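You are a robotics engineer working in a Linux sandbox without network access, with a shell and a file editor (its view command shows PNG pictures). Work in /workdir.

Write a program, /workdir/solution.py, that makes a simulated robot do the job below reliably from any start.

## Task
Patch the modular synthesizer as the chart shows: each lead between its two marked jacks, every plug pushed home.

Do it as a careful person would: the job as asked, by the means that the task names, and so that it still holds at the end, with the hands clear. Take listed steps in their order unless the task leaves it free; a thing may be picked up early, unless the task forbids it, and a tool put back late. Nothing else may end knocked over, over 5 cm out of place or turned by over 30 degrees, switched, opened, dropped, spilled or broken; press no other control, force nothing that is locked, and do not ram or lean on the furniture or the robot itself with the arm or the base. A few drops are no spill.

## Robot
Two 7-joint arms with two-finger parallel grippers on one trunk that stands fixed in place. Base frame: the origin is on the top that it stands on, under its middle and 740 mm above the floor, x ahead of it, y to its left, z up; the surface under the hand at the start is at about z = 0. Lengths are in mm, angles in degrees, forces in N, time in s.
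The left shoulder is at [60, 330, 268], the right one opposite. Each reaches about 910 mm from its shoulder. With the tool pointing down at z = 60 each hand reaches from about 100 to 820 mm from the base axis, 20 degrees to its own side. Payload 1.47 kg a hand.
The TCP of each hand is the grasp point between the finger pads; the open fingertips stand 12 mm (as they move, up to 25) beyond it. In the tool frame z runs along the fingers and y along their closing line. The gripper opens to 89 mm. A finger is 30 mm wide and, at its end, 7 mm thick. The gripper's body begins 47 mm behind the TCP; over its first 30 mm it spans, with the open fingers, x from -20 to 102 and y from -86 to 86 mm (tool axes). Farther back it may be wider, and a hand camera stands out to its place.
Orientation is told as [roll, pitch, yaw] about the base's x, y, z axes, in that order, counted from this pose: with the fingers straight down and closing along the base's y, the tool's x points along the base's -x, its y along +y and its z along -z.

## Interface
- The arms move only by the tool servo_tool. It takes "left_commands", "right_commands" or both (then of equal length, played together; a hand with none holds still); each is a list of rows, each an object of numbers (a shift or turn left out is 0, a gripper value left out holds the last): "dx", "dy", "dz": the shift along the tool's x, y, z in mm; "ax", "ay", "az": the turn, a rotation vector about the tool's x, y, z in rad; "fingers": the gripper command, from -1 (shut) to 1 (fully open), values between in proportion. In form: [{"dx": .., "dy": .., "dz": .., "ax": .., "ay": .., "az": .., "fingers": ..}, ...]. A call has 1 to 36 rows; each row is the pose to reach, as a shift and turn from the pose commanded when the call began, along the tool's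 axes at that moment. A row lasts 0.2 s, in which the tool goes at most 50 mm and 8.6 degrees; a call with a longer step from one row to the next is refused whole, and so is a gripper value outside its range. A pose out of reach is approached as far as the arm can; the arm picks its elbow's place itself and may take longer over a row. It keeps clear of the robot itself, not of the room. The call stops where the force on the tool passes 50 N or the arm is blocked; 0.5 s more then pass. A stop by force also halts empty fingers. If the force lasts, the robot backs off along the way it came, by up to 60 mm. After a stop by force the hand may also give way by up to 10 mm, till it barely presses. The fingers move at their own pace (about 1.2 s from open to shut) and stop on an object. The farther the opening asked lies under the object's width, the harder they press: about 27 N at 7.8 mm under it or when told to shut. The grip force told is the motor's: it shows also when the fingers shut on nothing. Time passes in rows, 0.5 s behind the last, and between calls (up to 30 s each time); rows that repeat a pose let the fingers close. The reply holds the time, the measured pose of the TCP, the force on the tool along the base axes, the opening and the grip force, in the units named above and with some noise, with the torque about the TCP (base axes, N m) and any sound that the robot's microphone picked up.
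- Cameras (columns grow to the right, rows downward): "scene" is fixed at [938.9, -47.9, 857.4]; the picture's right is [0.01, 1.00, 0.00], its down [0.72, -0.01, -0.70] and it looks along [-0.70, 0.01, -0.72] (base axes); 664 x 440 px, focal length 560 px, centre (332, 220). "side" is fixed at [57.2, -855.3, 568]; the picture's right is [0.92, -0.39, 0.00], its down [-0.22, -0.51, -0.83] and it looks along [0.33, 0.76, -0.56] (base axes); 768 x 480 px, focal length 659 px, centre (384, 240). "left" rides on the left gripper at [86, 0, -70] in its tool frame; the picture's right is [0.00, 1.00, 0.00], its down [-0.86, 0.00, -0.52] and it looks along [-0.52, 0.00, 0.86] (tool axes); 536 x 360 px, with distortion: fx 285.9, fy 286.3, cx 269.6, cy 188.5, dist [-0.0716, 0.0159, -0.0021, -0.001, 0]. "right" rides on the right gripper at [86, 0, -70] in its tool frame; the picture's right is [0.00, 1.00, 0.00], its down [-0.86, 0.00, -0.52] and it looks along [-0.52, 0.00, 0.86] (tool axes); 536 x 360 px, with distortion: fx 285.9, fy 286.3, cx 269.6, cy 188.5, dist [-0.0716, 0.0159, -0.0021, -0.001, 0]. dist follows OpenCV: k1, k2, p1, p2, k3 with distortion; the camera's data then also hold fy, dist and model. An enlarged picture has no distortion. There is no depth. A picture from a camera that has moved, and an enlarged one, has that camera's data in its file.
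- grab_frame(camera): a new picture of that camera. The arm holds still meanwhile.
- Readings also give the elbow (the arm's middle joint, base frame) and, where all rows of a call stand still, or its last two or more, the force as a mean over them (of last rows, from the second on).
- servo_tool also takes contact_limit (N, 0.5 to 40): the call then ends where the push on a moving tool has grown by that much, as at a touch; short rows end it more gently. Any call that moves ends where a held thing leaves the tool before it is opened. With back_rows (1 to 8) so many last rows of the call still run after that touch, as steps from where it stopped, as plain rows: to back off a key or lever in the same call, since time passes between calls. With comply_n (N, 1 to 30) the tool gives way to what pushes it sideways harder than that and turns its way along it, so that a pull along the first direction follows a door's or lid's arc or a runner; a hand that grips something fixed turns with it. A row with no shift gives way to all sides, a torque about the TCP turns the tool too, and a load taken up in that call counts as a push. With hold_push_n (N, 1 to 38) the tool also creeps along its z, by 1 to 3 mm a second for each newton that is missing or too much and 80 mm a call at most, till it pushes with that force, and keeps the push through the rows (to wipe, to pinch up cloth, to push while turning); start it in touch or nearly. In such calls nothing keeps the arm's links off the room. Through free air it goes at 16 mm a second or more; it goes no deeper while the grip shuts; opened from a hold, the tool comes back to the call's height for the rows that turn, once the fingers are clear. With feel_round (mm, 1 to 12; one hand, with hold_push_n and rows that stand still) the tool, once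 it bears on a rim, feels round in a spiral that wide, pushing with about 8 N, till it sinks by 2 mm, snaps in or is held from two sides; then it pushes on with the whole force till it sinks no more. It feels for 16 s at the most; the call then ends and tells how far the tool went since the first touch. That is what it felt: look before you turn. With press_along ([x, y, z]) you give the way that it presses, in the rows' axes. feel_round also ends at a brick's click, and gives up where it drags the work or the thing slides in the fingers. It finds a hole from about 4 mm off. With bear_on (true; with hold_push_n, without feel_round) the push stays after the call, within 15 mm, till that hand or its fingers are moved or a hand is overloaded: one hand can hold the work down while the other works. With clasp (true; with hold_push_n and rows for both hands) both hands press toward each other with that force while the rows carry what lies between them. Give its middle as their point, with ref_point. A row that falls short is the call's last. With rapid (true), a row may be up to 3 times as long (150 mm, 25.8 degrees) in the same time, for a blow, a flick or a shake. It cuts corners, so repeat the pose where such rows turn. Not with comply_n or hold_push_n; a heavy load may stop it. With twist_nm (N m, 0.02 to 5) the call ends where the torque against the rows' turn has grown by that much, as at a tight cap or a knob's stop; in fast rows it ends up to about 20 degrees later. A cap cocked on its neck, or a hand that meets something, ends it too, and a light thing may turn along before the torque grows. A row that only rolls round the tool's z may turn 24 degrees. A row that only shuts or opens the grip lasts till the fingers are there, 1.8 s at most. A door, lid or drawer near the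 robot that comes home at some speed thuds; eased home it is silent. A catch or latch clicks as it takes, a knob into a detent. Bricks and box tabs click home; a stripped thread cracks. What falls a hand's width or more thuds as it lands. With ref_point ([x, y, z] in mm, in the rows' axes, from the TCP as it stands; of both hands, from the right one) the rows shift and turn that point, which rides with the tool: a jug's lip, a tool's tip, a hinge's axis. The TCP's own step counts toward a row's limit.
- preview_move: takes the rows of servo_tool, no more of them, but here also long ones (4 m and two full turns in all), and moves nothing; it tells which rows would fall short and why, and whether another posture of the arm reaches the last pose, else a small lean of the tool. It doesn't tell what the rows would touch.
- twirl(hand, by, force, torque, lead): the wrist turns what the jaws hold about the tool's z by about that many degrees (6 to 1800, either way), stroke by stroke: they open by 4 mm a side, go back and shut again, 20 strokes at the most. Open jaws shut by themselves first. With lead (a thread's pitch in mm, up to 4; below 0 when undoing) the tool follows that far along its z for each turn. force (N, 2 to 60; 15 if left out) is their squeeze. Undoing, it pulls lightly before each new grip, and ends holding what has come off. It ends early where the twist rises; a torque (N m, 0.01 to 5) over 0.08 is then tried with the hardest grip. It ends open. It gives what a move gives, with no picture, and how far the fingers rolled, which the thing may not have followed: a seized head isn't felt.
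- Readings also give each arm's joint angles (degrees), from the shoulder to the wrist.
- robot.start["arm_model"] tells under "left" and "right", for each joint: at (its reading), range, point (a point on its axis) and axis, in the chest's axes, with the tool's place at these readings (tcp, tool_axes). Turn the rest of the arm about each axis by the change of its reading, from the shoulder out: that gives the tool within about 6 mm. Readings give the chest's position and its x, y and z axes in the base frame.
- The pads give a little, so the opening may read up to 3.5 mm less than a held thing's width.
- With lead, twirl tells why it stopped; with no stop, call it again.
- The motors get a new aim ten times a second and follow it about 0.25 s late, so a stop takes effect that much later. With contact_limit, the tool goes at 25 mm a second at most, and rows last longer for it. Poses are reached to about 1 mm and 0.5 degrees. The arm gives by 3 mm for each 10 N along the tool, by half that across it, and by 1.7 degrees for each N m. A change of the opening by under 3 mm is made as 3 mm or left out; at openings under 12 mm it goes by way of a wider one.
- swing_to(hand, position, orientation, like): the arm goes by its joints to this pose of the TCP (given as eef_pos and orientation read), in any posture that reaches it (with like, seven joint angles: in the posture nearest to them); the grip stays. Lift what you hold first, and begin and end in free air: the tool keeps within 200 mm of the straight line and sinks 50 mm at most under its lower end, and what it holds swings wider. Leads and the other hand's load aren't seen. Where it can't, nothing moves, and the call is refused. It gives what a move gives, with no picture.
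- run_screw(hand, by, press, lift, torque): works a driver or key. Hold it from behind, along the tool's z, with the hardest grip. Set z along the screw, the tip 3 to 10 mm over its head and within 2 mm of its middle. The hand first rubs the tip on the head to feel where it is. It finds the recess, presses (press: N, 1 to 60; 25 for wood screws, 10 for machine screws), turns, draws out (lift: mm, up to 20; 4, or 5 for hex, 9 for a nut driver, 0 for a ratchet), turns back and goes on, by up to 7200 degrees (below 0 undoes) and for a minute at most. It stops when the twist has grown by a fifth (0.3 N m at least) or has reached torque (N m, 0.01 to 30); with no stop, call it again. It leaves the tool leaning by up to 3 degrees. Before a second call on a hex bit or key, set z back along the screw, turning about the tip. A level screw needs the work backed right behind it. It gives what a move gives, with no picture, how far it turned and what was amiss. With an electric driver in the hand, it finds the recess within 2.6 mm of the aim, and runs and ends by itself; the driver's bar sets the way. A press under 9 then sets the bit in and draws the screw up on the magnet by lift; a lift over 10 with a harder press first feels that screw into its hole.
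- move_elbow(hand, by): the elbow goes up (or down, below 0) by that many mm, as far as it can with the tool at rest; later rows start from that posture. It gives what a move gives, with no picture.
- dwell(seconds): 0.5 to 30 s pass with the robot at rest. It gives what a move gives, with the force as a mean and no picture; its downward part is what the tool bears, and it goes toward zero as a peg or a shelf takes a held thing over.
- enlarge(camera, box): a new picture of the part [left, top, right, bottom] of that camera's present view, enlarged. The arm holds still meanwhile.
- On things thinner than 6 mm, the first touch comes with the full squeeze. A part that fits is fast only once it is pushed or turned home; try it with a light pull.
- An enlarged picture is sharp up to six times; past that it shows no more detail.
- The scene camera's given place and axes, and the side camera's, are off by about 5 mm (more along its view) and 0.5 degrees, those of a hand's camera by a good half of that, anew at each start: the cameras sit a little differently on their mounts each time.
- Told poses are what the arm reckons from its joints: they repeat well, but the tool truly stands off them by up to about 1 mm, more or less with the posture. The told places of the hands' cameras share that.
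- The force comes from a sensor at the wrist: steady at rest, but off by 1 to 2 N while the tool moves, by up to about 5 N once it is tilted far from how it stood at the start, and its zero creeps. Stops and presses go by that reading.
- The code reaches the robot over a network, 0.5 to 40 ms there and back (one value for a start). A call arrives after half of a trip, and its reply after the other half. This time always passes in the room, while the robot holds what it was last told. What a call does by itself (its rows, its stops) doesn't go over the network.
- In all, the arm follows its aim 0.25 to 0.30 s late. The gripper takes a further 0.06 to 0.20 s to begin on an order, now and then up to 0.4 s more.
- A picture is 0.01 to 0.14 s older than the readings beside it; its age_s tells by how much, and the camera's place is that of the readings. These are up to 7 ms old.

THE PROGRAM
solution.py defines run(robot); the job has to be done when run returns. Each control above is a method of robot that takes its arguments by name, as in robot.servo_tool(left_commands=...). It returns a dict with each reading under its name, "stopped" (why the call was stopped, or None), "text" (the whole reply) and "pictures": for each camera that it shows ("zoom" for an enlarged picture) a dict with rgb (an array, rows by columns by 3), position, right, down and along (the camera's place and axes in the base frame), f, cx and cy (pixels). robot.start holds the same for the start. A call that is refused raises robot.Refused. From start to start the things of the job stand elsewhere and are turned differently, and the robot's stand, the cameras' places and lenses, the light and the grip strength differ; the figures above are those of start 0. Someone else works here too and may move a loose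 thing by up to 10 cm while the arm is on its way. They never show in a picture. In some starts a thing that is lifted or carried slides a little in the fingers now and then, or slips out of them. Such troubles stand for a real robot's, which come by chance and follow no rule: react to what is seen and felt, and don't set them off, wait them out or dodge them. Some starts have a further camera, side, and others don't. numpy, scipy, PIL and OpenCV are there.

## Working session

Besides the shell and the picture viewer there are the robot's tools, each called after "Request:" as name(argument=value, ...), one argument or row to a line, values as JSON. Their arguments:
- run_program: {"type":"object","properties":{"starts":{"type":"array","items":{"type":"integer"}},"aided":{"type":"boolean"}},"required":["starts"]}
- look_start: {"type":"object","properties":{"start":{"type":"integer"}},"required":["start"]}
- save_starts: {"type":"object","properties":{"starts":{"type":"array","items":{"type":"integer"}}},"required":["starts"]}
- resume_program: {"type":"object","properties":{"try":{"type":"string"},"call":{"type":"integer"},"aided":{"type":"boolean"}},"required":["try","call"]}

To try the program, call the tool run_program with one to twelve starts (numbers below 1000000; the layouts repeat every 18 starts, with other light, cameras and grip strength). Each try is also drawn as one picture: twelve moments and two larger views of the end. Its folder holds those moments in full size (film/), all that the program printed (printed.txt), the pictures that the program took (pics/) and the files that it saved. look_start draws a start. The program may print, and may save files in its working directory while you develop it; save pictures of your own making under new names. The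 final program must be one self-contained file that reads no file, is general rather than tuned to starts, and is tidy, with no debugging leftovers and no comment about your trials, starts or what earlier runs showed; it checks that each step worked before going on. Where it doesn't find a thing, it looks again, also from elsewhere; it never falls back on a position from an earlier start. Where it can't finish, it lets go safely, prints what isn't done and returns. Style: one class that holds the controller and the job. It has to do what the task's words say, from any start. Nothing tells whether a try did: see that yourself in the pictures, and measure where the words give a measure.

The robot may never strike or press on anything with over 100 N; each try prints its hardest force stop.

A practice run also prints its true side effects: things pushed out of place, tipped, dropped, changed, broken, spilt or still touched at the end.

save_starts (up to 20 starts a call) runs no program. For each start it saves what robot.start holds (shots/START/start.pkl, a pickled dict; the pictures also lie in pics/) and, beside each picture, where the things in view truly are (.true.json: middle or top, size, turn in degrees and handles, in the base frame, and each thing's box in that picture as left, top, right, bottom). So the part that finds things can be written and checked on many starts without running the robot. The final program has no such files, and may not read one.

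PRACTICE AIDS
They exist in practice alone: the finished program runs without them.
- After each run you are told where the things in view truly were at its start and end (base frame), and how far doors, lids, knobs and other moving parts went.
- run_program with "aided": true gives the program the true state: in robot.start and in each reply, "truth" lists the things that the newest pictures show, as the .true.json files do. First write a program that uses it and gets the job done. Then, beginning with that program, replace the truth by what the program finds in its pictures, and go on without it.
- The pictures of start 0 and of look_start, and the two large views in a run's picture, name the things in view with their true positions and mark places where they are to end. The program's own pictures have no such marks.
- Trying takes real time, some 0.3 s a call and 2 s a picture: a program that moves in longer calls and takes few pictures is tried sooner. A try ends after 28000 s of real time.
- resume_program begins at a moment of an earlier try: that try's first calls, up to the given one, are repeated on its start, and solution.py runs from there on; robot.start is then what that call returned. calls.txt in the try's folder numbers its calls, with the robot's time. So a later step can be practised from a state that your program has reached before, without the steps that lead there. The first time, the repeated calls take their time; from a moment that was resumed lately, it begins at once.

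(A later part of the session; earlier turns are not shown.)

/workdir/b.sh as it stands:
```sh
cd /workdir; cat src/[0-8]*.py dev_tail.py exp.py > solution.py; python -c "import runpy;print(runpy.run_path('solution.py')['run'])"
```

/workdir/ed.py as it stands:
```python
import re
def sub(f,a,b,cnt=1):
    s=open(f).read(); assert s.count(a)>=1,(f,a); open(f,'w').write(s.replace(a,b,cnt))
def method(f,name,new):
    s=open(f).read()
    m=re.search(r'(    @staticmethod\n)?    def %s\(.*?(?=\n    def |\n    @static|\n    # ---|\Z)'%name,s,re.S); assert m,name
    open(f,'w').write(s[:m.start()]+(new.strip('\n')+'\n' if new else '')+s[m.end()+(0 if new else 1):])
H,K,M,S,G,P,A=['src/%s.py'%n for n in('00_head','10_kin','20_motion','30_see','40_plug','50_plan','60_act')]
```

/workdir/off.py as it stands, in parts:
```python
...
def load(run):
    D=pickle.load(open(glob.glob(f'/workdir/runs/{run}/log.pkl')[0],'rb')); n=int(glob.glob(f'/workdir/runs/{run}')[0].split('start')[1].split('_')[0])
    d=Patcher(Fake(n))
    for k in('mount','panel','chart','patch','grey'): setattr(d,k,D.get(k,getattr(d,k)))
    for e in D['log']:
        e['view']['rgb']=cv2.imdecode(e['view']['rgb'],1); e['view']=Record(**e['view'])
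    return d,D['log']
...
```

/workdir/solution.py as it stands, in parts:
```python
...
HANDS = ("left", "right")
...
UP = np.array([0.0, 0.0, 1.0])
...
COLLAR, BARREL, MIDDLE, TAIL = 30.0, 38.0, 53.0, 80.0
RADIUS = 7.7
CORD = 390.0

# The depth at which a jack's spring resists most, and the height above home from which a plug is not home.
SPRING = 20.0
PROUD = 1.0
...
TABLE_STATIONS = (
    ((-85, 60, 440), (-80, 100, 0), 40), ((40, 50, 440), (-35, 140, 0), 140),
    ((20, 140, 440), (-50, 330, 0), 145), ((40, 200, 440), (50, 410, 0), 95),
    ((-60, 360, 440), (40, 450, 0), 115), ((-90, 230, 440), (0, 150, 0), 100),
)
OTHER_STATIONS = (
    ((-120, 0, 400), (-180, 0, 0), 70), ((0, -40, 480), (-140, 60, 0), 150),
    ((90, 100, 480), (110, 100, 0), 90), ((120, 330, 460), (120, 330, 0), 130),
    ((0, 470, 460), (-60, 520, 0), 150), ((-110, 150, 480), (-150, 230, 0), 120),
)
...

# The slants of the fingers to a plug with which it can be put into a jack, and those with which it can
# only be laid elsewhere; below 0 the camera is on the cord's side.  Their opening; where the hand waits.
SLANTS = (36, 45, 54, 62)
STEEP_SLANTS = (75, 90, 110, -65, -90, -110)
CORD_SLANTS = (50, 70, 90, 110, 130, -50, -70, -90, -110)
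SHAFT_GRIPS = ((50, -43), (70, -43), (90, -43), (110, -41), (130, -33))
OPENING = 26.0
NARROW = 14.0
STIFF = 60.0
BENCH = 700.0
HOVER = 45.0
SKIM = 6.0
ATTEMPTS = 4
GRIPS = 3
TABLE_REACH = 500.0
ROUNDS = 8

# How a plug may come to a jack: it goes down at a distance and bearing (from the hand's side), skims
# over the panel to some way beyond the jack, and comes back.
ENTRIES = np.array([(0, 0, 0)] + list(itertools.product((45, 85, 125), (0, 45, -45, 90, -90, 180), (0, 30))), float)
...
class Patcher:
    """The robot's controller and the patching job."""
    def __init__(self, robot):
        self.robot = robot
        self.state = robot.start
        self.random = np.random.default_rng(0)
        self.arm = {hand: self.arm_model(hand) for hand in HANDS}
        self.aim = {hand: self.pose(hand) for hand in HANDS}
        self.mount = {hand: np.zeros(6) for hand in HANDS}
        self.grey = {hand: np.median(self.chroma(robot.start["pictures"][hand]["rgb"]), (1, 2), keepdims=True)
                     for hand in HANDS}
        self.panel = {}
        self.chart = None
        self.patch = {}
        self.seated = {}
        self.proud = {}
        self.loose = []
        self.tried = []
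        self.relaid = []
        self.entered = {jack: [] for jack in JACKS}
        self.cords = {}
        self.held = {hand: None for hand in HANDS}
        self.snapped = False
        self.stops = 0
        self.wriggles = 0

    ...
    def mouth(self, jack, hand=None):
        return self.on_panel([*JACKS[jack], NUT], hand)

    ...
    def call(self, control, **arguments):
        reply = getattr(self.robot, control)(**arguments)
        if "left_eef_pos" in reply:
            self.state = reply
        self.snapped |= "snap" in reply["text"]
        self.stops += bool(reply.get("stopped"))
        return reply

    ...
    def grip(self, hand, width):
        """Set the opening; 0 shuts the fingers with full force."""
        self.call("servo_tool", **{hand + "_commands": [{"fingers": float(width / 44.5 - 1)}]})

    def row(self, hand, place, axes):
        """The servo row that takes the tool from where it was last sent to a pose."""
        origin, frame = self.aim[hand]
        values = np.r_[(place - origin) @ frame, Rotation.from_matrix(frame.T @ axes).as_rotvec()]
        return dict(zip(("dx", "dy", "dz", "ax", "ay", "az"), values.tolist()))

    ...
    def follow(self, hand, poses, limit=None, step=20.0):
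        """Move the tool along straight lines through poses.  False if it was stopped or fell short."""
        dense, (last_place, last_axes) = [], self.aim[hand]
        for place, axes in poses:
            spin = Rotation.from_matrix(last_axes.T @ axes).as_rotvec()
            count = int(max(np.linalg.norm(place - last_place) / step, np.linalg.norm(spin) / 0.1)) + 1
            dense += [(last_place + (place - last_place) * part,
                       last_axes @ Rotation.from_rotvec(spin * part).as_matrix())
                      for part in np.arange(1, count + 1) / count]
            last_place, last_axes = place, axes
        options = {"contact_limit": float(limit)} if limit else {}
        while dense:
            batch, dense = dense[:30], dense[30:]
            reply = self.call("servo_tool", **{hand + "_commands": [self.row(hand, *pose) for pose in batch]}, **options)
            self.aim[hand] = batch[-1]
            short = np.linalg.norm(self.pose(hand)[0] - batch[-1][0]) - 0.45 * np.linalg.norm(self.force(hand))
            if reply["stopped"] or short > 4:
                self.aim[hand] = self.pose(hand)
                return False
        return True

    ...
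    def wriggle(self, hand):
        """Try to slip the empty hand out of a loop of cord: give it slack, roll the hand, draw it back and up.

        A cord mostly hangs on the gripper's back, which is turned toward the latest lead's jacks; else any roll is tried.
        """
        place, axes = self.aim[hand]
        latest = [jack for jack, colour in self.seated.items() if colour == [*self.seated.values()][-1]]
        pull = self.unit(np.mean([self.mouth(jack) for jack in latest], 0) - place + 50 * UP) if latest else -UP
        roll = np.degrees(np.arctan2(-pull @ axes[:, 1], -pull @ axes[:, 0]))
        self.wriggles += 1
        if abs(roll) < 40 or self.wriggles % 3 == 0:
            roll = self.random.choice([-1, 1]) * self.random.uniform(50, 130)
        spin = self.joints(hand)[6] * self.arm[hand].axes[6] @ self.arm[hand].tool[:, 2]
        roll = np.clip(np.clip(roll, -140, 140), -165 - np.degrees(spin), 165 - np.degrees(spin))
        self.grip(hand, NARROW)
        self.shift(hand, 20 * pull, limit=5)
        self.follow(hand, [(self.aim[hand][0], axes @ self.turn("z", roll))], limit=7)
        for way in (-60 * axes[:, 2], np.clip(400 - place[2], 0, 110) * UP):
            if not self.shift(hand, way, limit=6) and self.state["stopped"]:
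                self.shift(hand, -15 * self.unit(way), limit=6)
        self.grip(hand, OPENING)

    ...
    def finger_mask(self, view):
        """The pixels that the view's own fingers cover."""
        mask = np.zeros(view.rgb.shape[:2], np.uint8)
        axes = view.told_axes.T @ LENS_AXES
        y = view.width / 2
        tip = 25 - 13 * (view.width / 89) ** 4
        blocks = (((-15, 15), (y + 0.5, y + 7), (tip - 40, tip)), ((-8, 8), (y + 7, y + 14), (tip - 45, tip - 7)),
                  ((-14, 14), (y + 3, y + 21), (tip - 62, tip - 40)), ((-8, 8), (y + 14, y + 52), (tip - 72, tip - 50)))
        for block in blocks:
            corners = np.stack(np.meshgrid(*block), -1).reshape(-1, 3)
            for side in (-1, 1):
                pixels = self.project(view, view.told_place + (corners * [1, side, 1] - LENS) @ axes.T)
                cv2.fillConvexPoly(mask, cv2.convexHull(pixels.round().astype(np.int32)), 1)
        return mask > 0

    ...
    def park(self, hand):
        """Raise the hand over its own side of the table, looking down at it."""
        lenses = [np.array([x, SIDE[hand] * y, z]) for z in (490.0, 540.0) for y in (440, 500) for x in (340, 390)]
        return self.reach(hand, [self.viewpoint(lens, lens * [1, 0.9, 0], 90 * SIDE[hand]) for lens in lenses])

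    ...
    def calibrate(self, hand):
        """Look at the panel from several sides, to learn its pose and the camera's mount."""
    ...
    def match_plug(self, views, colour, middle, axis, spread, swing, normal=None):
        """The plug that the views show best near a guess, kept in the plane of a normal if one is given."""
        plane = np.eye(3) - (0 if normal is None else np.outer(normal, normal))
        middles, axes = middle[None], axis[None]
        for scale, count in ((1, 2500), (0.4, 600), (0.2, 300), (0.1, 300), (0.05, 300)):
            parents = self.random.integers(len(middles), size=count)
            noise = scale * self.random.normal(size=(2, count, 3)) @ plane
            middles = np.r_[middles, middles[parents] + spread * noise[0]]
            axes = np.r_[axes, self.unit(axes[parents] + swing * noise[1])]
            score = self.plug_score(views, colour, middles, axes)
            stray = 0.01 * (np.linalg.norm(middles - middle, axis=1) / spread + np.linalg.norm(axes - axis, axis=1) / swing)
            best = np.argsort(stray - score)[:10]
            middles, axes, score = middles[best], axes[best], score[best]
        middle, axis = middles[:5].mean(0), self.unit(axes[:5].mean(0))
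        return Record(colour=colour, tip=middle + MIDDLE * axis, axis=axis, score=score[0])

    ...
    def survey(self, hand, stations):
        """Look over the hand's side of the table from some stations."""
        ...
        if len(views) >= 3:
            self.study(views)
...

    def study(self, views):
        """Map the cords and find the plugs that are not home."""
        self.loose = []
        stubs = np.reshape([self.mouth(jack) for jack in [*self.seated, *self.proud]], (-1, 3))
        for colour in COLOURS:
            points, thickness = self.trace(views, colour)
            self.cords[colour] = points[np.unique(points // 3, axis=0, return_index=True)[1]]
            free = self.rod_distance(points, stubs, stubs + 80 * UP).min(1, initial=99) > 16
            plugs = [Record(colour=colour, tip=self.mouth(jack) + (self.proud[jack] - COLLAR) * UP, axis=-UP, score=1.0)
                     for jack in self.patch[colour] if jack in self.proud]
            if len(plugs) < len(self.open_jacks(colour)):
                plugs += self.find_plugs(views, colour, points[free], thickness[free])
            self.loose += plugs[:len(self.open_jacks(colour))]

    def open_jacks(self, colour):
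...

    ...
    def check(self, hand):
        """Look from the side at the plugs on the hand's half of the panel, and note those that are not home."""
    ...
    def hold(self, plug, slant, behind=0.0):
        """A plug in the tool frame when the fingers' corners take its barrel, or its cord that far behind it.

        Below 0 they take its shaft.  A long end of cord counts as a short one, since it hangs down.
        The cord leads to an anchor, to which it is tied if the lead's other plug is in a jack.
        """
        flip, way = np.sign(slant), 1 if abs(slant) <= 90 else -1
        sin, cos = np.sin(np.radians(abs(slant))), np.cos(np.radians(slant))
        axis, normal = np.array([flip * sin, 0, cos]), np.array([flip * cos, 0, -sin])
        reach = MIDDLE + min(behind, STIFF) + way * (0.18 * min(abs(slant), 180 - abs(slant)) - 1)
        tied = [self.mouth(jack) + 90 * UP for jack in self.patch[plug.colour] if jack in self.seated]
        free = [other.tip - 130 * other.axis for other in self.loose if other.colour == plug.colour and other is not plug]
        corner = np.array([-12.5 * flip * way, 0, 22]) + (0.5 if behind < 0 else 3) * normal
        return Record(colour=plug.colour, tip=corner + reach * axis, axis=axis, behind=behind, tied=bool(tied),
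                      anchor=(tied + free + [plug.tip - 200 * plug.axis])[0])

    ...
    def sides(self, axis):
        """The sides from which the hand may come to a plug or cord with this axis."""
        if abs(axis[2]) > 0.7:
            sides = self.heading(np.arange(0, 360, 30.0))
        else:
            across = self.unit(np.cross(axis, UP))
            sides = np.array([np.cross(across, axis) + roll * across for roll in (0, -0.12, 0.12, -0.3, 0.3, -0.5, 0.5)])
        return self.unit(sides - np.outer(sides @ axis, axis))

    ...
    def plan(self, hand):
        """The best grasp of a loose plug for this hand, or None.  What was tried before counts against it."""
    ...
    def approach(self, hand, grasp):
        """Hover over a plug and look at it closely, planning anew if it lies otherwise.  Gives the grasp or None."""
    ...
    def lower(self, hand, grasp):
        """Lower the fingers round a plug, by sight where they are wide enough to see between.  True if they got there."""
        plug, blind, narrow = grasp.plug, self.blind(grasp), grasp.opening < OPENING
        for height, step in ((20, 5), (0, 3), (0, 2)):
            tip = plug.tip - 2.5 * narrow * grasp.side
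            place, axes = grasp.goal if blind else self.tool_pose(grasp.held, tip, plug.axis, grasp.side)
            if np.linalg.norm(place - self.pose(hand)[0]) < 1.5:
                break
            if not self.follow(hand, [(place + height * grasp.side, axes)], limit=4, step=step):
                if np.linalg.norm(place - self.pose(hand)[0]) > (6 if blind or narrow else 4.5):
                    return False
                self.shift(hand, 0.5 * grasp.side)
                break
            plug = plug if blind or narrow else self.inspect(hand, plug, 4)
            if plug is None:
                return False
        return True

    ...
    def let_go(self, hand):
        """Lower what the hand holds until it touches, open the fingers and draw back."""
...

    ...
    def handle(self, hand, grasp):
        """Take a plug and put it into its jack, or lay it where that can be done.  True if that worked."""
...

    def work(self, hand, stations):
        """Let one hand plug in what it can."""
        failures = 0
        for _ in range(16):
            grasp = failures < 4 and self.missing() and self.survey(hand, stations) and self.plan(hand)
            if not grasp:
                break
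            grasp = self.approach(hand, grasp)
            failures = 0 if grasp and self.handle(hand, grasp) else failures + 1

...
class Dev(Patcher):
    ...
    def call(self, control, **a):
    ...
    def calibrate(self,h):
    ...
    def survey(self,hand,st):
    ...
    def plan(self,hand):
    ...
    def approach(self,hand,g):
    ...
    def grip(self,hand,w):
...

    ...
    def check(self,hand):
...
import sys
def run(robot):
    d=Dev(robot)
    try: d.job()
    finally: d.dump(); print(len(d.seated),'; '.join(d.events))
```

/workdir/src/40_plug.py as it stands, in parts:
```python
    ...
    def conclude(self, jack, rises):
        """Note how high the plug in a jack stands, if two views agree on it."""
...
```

View /workdir/v/a.png

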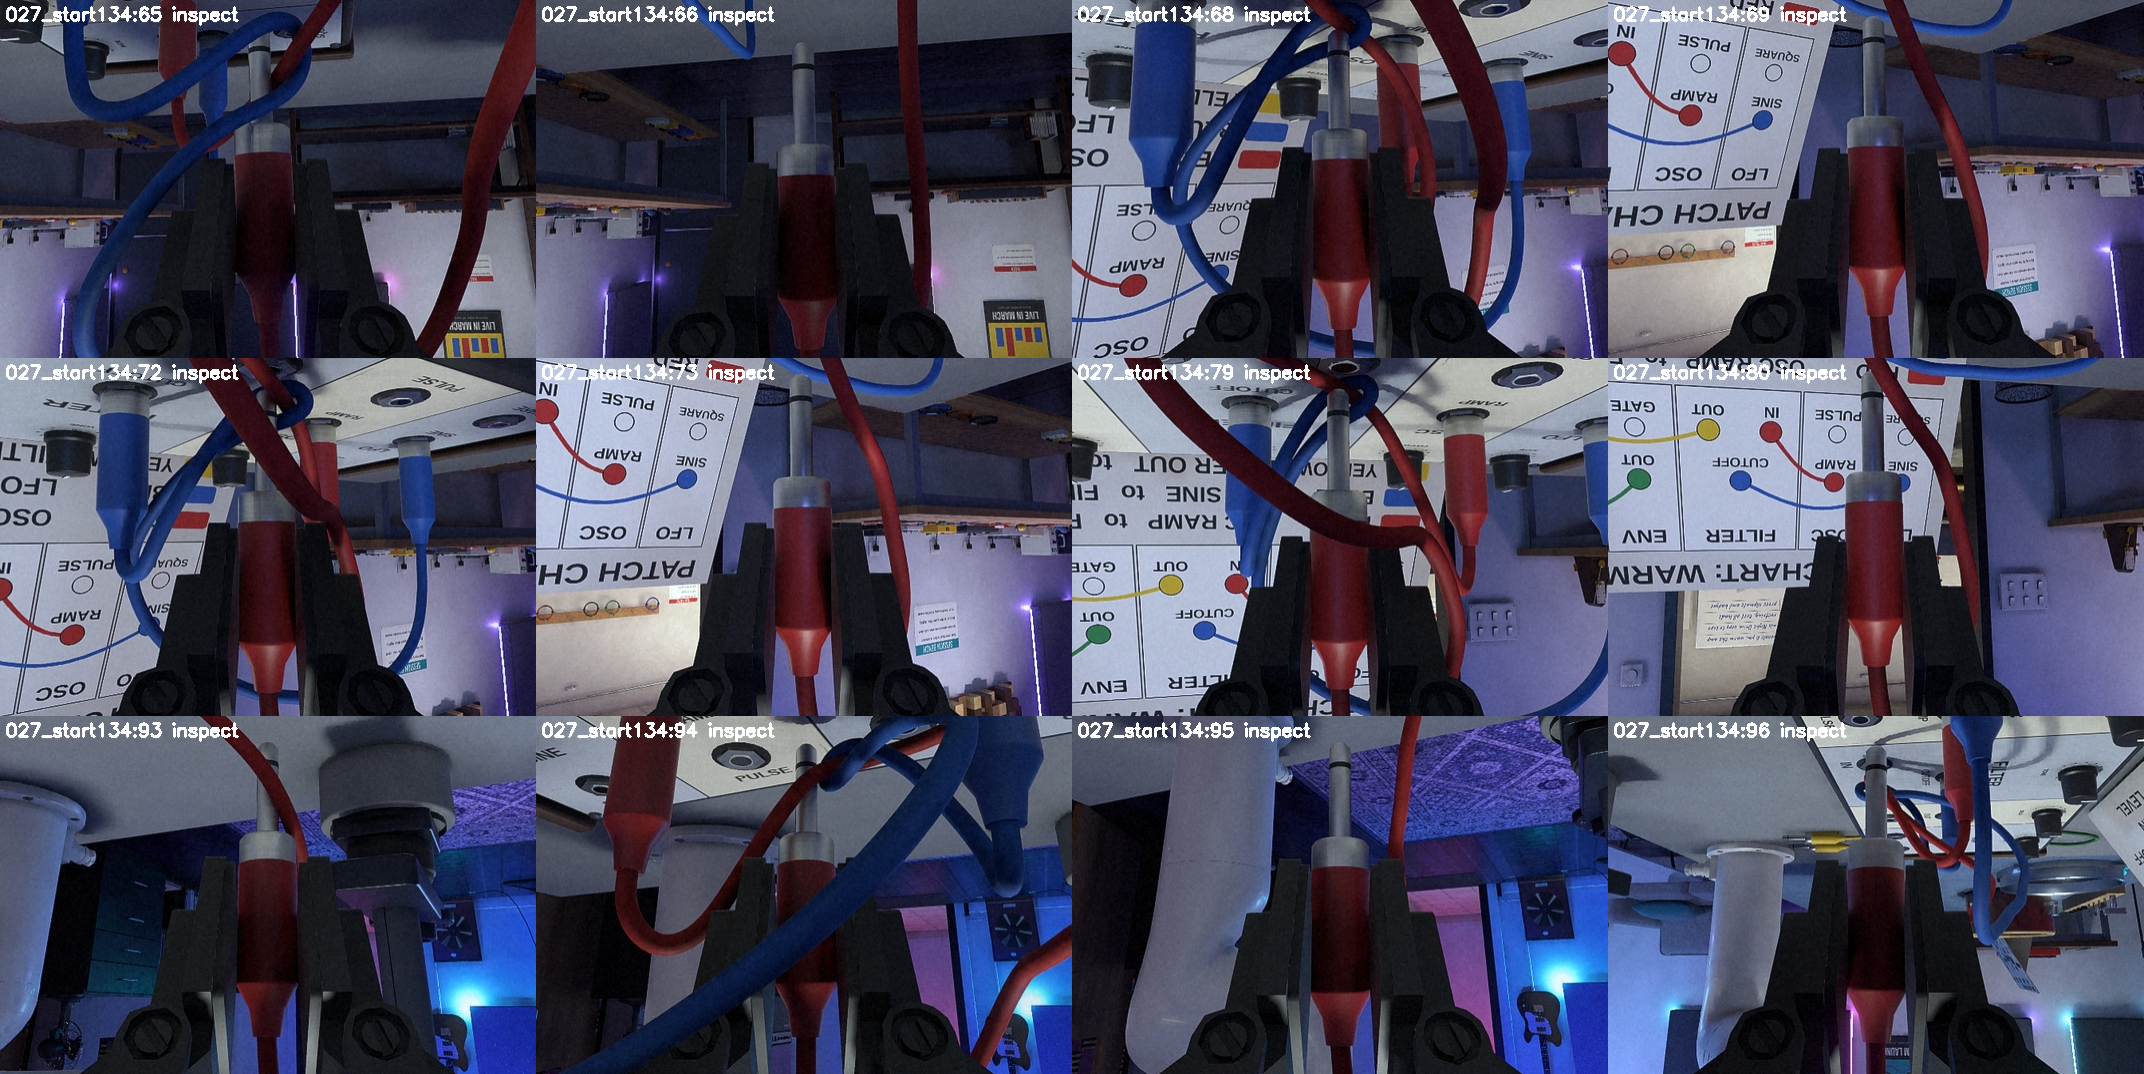

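```bash
cd /workdir; cat > e7.py <<'E'
from ed import *
s=open(H).read()
i=s.index('# The slants of the fingers to a plug'); j=s.index('# How a plug may come to a jack')
s=s[:i]+'''# The slants of the fingers to a plug with which it can be put into a jack, and those with which it can
# only be laid elsewhere; below 0 the camera is on the cord's side.  A grip on the shaft also has its offset
# from the barrel's middle.
SLANTS = (36, 45, 54, 62)
STEEP_SLANTS = (75, 90, 110, -65, -90, -110)
CORD_SLANTS = (50, 70, 90, 110, 130, -50, -70, -90, -110)
SHAFT_GRIPS = ((50, -43), (70, -43), (90, -43), (110, -41), (130, -33))

# The fingers' opening for a barrel and for a shaft, and the heights at which a plug waits and skims.
OPENING, NARROW = 26.0, 14.0
HOVER, SKIM = 45.0, 6.0

# To either side: how far out a plug may be laid, and from where on the arms keep above the rest of the bench.
TABLE_REACH, BENCH = 500.0, 700.0

# The most grips for one push, ways into a jack for one hold, and rounds of both hands.
GRIPS, ATTEMPTS, ROUNDS = 3, 4, 8

'''+s[j:]
open(H,'w').write(s)
sub(H,'''RADIUS = 7.7
CORD = 390.0
''','''RADIUS = 7.7

# A cord's length, and how much of it stands out straight when it is held.
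CORD, STIFF = 390.0, 60.0
''')
sub(H,'''        self.panel = {}
''','''        self.calibrated = set()
        self.panel = {}
''')
sub(M,'''            reply = self.call("servo_tool", **{hand + "_commands": [self.row(hand, *pose) for pose in batch]}, **options)
''','''            rows = [self.row(hand, *pose) for pose in batch]
            reply = self.call("servo_tool", **{hand + "_commands": rows}, **options)
''')
sub(M,'''        A cord mostly hangs on the gripper's back, which is turned toward the latest lead's jacks; else any roll is tried.
''','''        The roll turns the gripper's back, on which a cord can hang, toward the latest lead's jacks.
        If it faces them already, and every third time, any roll is tried.
''')
sub(S,'''                  ((-14, 14), (y + 3, y + 21), (tip - 62, tip - 40)), ((-8, 8), (y + 14, y + 52), (tip - 72, tip - 50)))
''','''                  ((-14, 14), (y + 3, y + 21), (tip - 62, tip - 40)),
                  ((-8, 8), (y + 14, y + 52), (tip - 72, tip - 50)))
''')
sub(G,'''            stray = 0.01 * (np.linalg.norm(middles - middle, axis=1) / spread + np.linalg.norm(axes - axis, axis=1) / swing)
            best = np.argsort(stray - score)[:10]
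''','''            stray = np.linalg.norm(middles - middle, axis=1) / spread + np.linalg.norm(axes - axis, axis=1) / swing
            best = np.argsort(0.01 * stray - score)[:10]
''')
sub(G,'''            plugs = [Record(colour=colour, tip=self.mouth(jack) + (self.proud[jack] - COLLAR) * UP, axis=-UP, score=1.0)
                     for jack in self.patch[colour] if jack in self.proud]
''','''            plugs = [Record(colour=colour, tip=self.mouth(jack) + (rise - COLLAR) * UP, axis=-UP, score=1.0)
                     for jack, rise in self.proud.items() if jack in self.patch[colour]]
''')
sub(P,'''        free = [other.tip - 130 * other.axis for other in self.loose if other.colour == plug.colour and other is not plug]
''','''        free = [other.tip - 130 * other.axis for other in self.loose
                if other.colour == plug.colour and other is not plug]
''')
sub(P,'''            sides = np.array([np.cross(across, axis) + roll * across for roll in (0, -0.12, 0.12, -0.3, 0.3, -0.5, 0.5)])
''','''            sides = np.cross(across, axis) + np.outer([0, -0.12, 0.12, -0.3, 0.3, -0.5, 0.5], across)
''')
sub(A,'''"""Lower the fingers round a plug, by sight where they are wide enough to see between.  True if they got there."""''',
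'''"""Lower the fingers round a plug, by sight if it shows between them.  True if they got there."""''')
s=open(A).read()
i=s.index('    def work(')
s=s[:i]+'''    # ---------------------------------------------------------------- the job

    def work(self, hand, stations):
        """Let one hand plug in what it can."""
        failures = 0
        for _ in range(16):
            grasp = failures < 4 and self.missing() and self.survey(hand, stations) and self.plan(hand)
            if not grasp:
                break
            grasp = self.approach(hand, grasp)
            failures = 0 if grasp and self.handle(hand, grasp) else failures + 1

    def missing(self):
        return [jack for colour in self.patch for jack in self.open_jacks(colour)]

    def take_turns(self, stations):
        """Each hand works while the other waits, then both check.  True if all plugs are home and untouched since."""
        for hand in HANDS[::-1]:
            if hand not in self.calibrated:
                if self.calibrate(hand):
                    self.calibrated.add(hand)
                self.park(hand)
        hands = [hand for hand in HANDS if hand in self.calibrated]
        for hand in hands:
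            self.work(hand, stations)
            self.park(hand)
        stops = self.stops
        for hand in hands:
            self.check(hand)
            self.park(hand)
        return bool(self.patch) and not self.missing() and self.stops == stops

    def stand_back(self):
        """Put down whatever is held and raise both hands."""
        for hand in HANDS:
            if self.held[hand]:
                self.let_go(hand)
            self.park(hand)

    def job(self):
        """Patch in rounds, the later ones with further views of the table, and tell what is not done."""
        for hand in HANDS:
            self.grip(hand, OPENING)
        self.park("left")
        for count in range(ROUNDS):
            try:
                if self.take_turns(TABLE_STATIONS + (OTHER_STATIONS[count % 2::2] if count else ())):
                    break
            except self.robot.Refused as refusal:
                print("A call was refused:", refusal)
                self.stand_back()
        if not self.patch:
            print("Not done: the synthesizer or its chart was not found.")
        elif self.missing():
            print("Not done: no plug is home in", ", ".join(self.missing()))
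'''
open(A,'w').write(s)
open('src/90_tail.py','w').write('''

def run(robot):
    Patcher(robot).job()
''')
E
python e7.py
cat > final.sh <<'E'
cd /workdir; python - <<'P'
import glob,re,ast
s=''.join(open(f).read() for f in sorted(glob.glob('src/[0-9]*.py')))
s=re.sub(r'\n+(    # -{20})',r'\n\n\1',s)
open('solution.py','w').write(s)
t=ast.parse(s)
print('lines',s.count('\n'),'long',[(i+1,len(l)) for i,l in enumerate(s.split('\n')) if len(l)>120])
names=[n.id for n in ast.walk(t) if isinstance(n,ast.Name) and isinstance(n.ctx,ast.Load)]
attrs=[n.attr for n in ast.walk(t) if isinstance(n,ast.Attribute) and isinstance(n.ctx,ast.Load)]
top=[n.id for b in t.body if isinstance(b,ast.Assign) for n in ast.walk(b) if isinstance(n,ast.Name) and isinstance(n.ctx,ast.Store)]
top+=[a.asname or a.name for b in t.body if isinstance(b,(ast.Import,ast.ImportFrom)) for a in b.names]
print('unused',[n for n in top if n not in names])
cls=[b for b in t.body if isinstance(b,ast.ClassDef)]
ms=[m.name for m in cls[0].body if isinstance(m,ast.FunctionDef)]
print('classes',len(cls),'unused methods',[m for m in ms if m not in attrs],'dups',[m for m in ms if ms.count(m)>1])
st={n.attr for n in ast.walk(t) if isinstance(n,ast.Attribute) and isinstance(n.ctx,ast.Store)}
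print('unused attrs',st-set(attrs),'shadow',st&set(ms))
used={n.attr for n in ast.walk(t) if isinstance(n,ast.Attribute) and isinstance(n.value,ast.Name) and n.value.id=='self'}
print('undefined',used-st-set(ms))
for m in cls[0].body:
    if isinstance(m,ast.FunctionDef):
        ld={n.id for n in ast.walk(m) if isinstance(n,ast.Name) and isinstance(n.ctx,ast.Load)}
        so={n.id for n in ast.walk(m) if isinstance(n,ast.Name) and isinstance(n.ctx,ast.Store)}|{a.arg for a in m.args.args}
        if so-ld-{'_'}: print(m.name,so-ld-{'_'})
P
python -c "import runpy;print(runpy.run_path('solution.py')['run'])"
E
sh final.sh; python - <<'E'
import sys; sys.argv=['x']
exec(open('/workdir/off.py').read())
d,L=load('027_start142')
for r in ([],[np.nan],[np.nan,28.9,np.nan],[np.inf,np.nan,np.inf],[12,11.2,np.nan],[0.2,0.4,12],[1.3,1.1]):
    d.seated={'OSC RAMP':'red'}; d.proud={}; d.conclude('OSC RAMP',r); print(r,d.seated,d.proud)
for k in (23,120,124,127,129):
    d.look=lambda h,p:L[k]['view']; print(k,d.rise('left','OSC RAMP'))
E
```

```text
lines 1648 long []
unused []
classes 1 unused methods ['__init__'] dups []
unused attrs set() shadow set()
undefined set()
<function run at 0x7ff464195940>
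[] {'OSC RAMP': 'red'} {}
[nan] {'OSC RAMP': 'red'} {}
[nan, 28.9, nan] {'OSC RAMP': 'red'} {}
[inf, nan, inf] {} {}
[12, 11.2, nan] {} {'OSC RAMP': np.float64(11.2)}
[0.2, 0.4, 12] {'OSC RAMP': 'red'} {}
[1.3, 1.1] {} {'OSC RAMP': np.float64(1.1)}
23 nan
120 0.5000000000000071
124 0.3000000000000078
127 nan
129 nan
```

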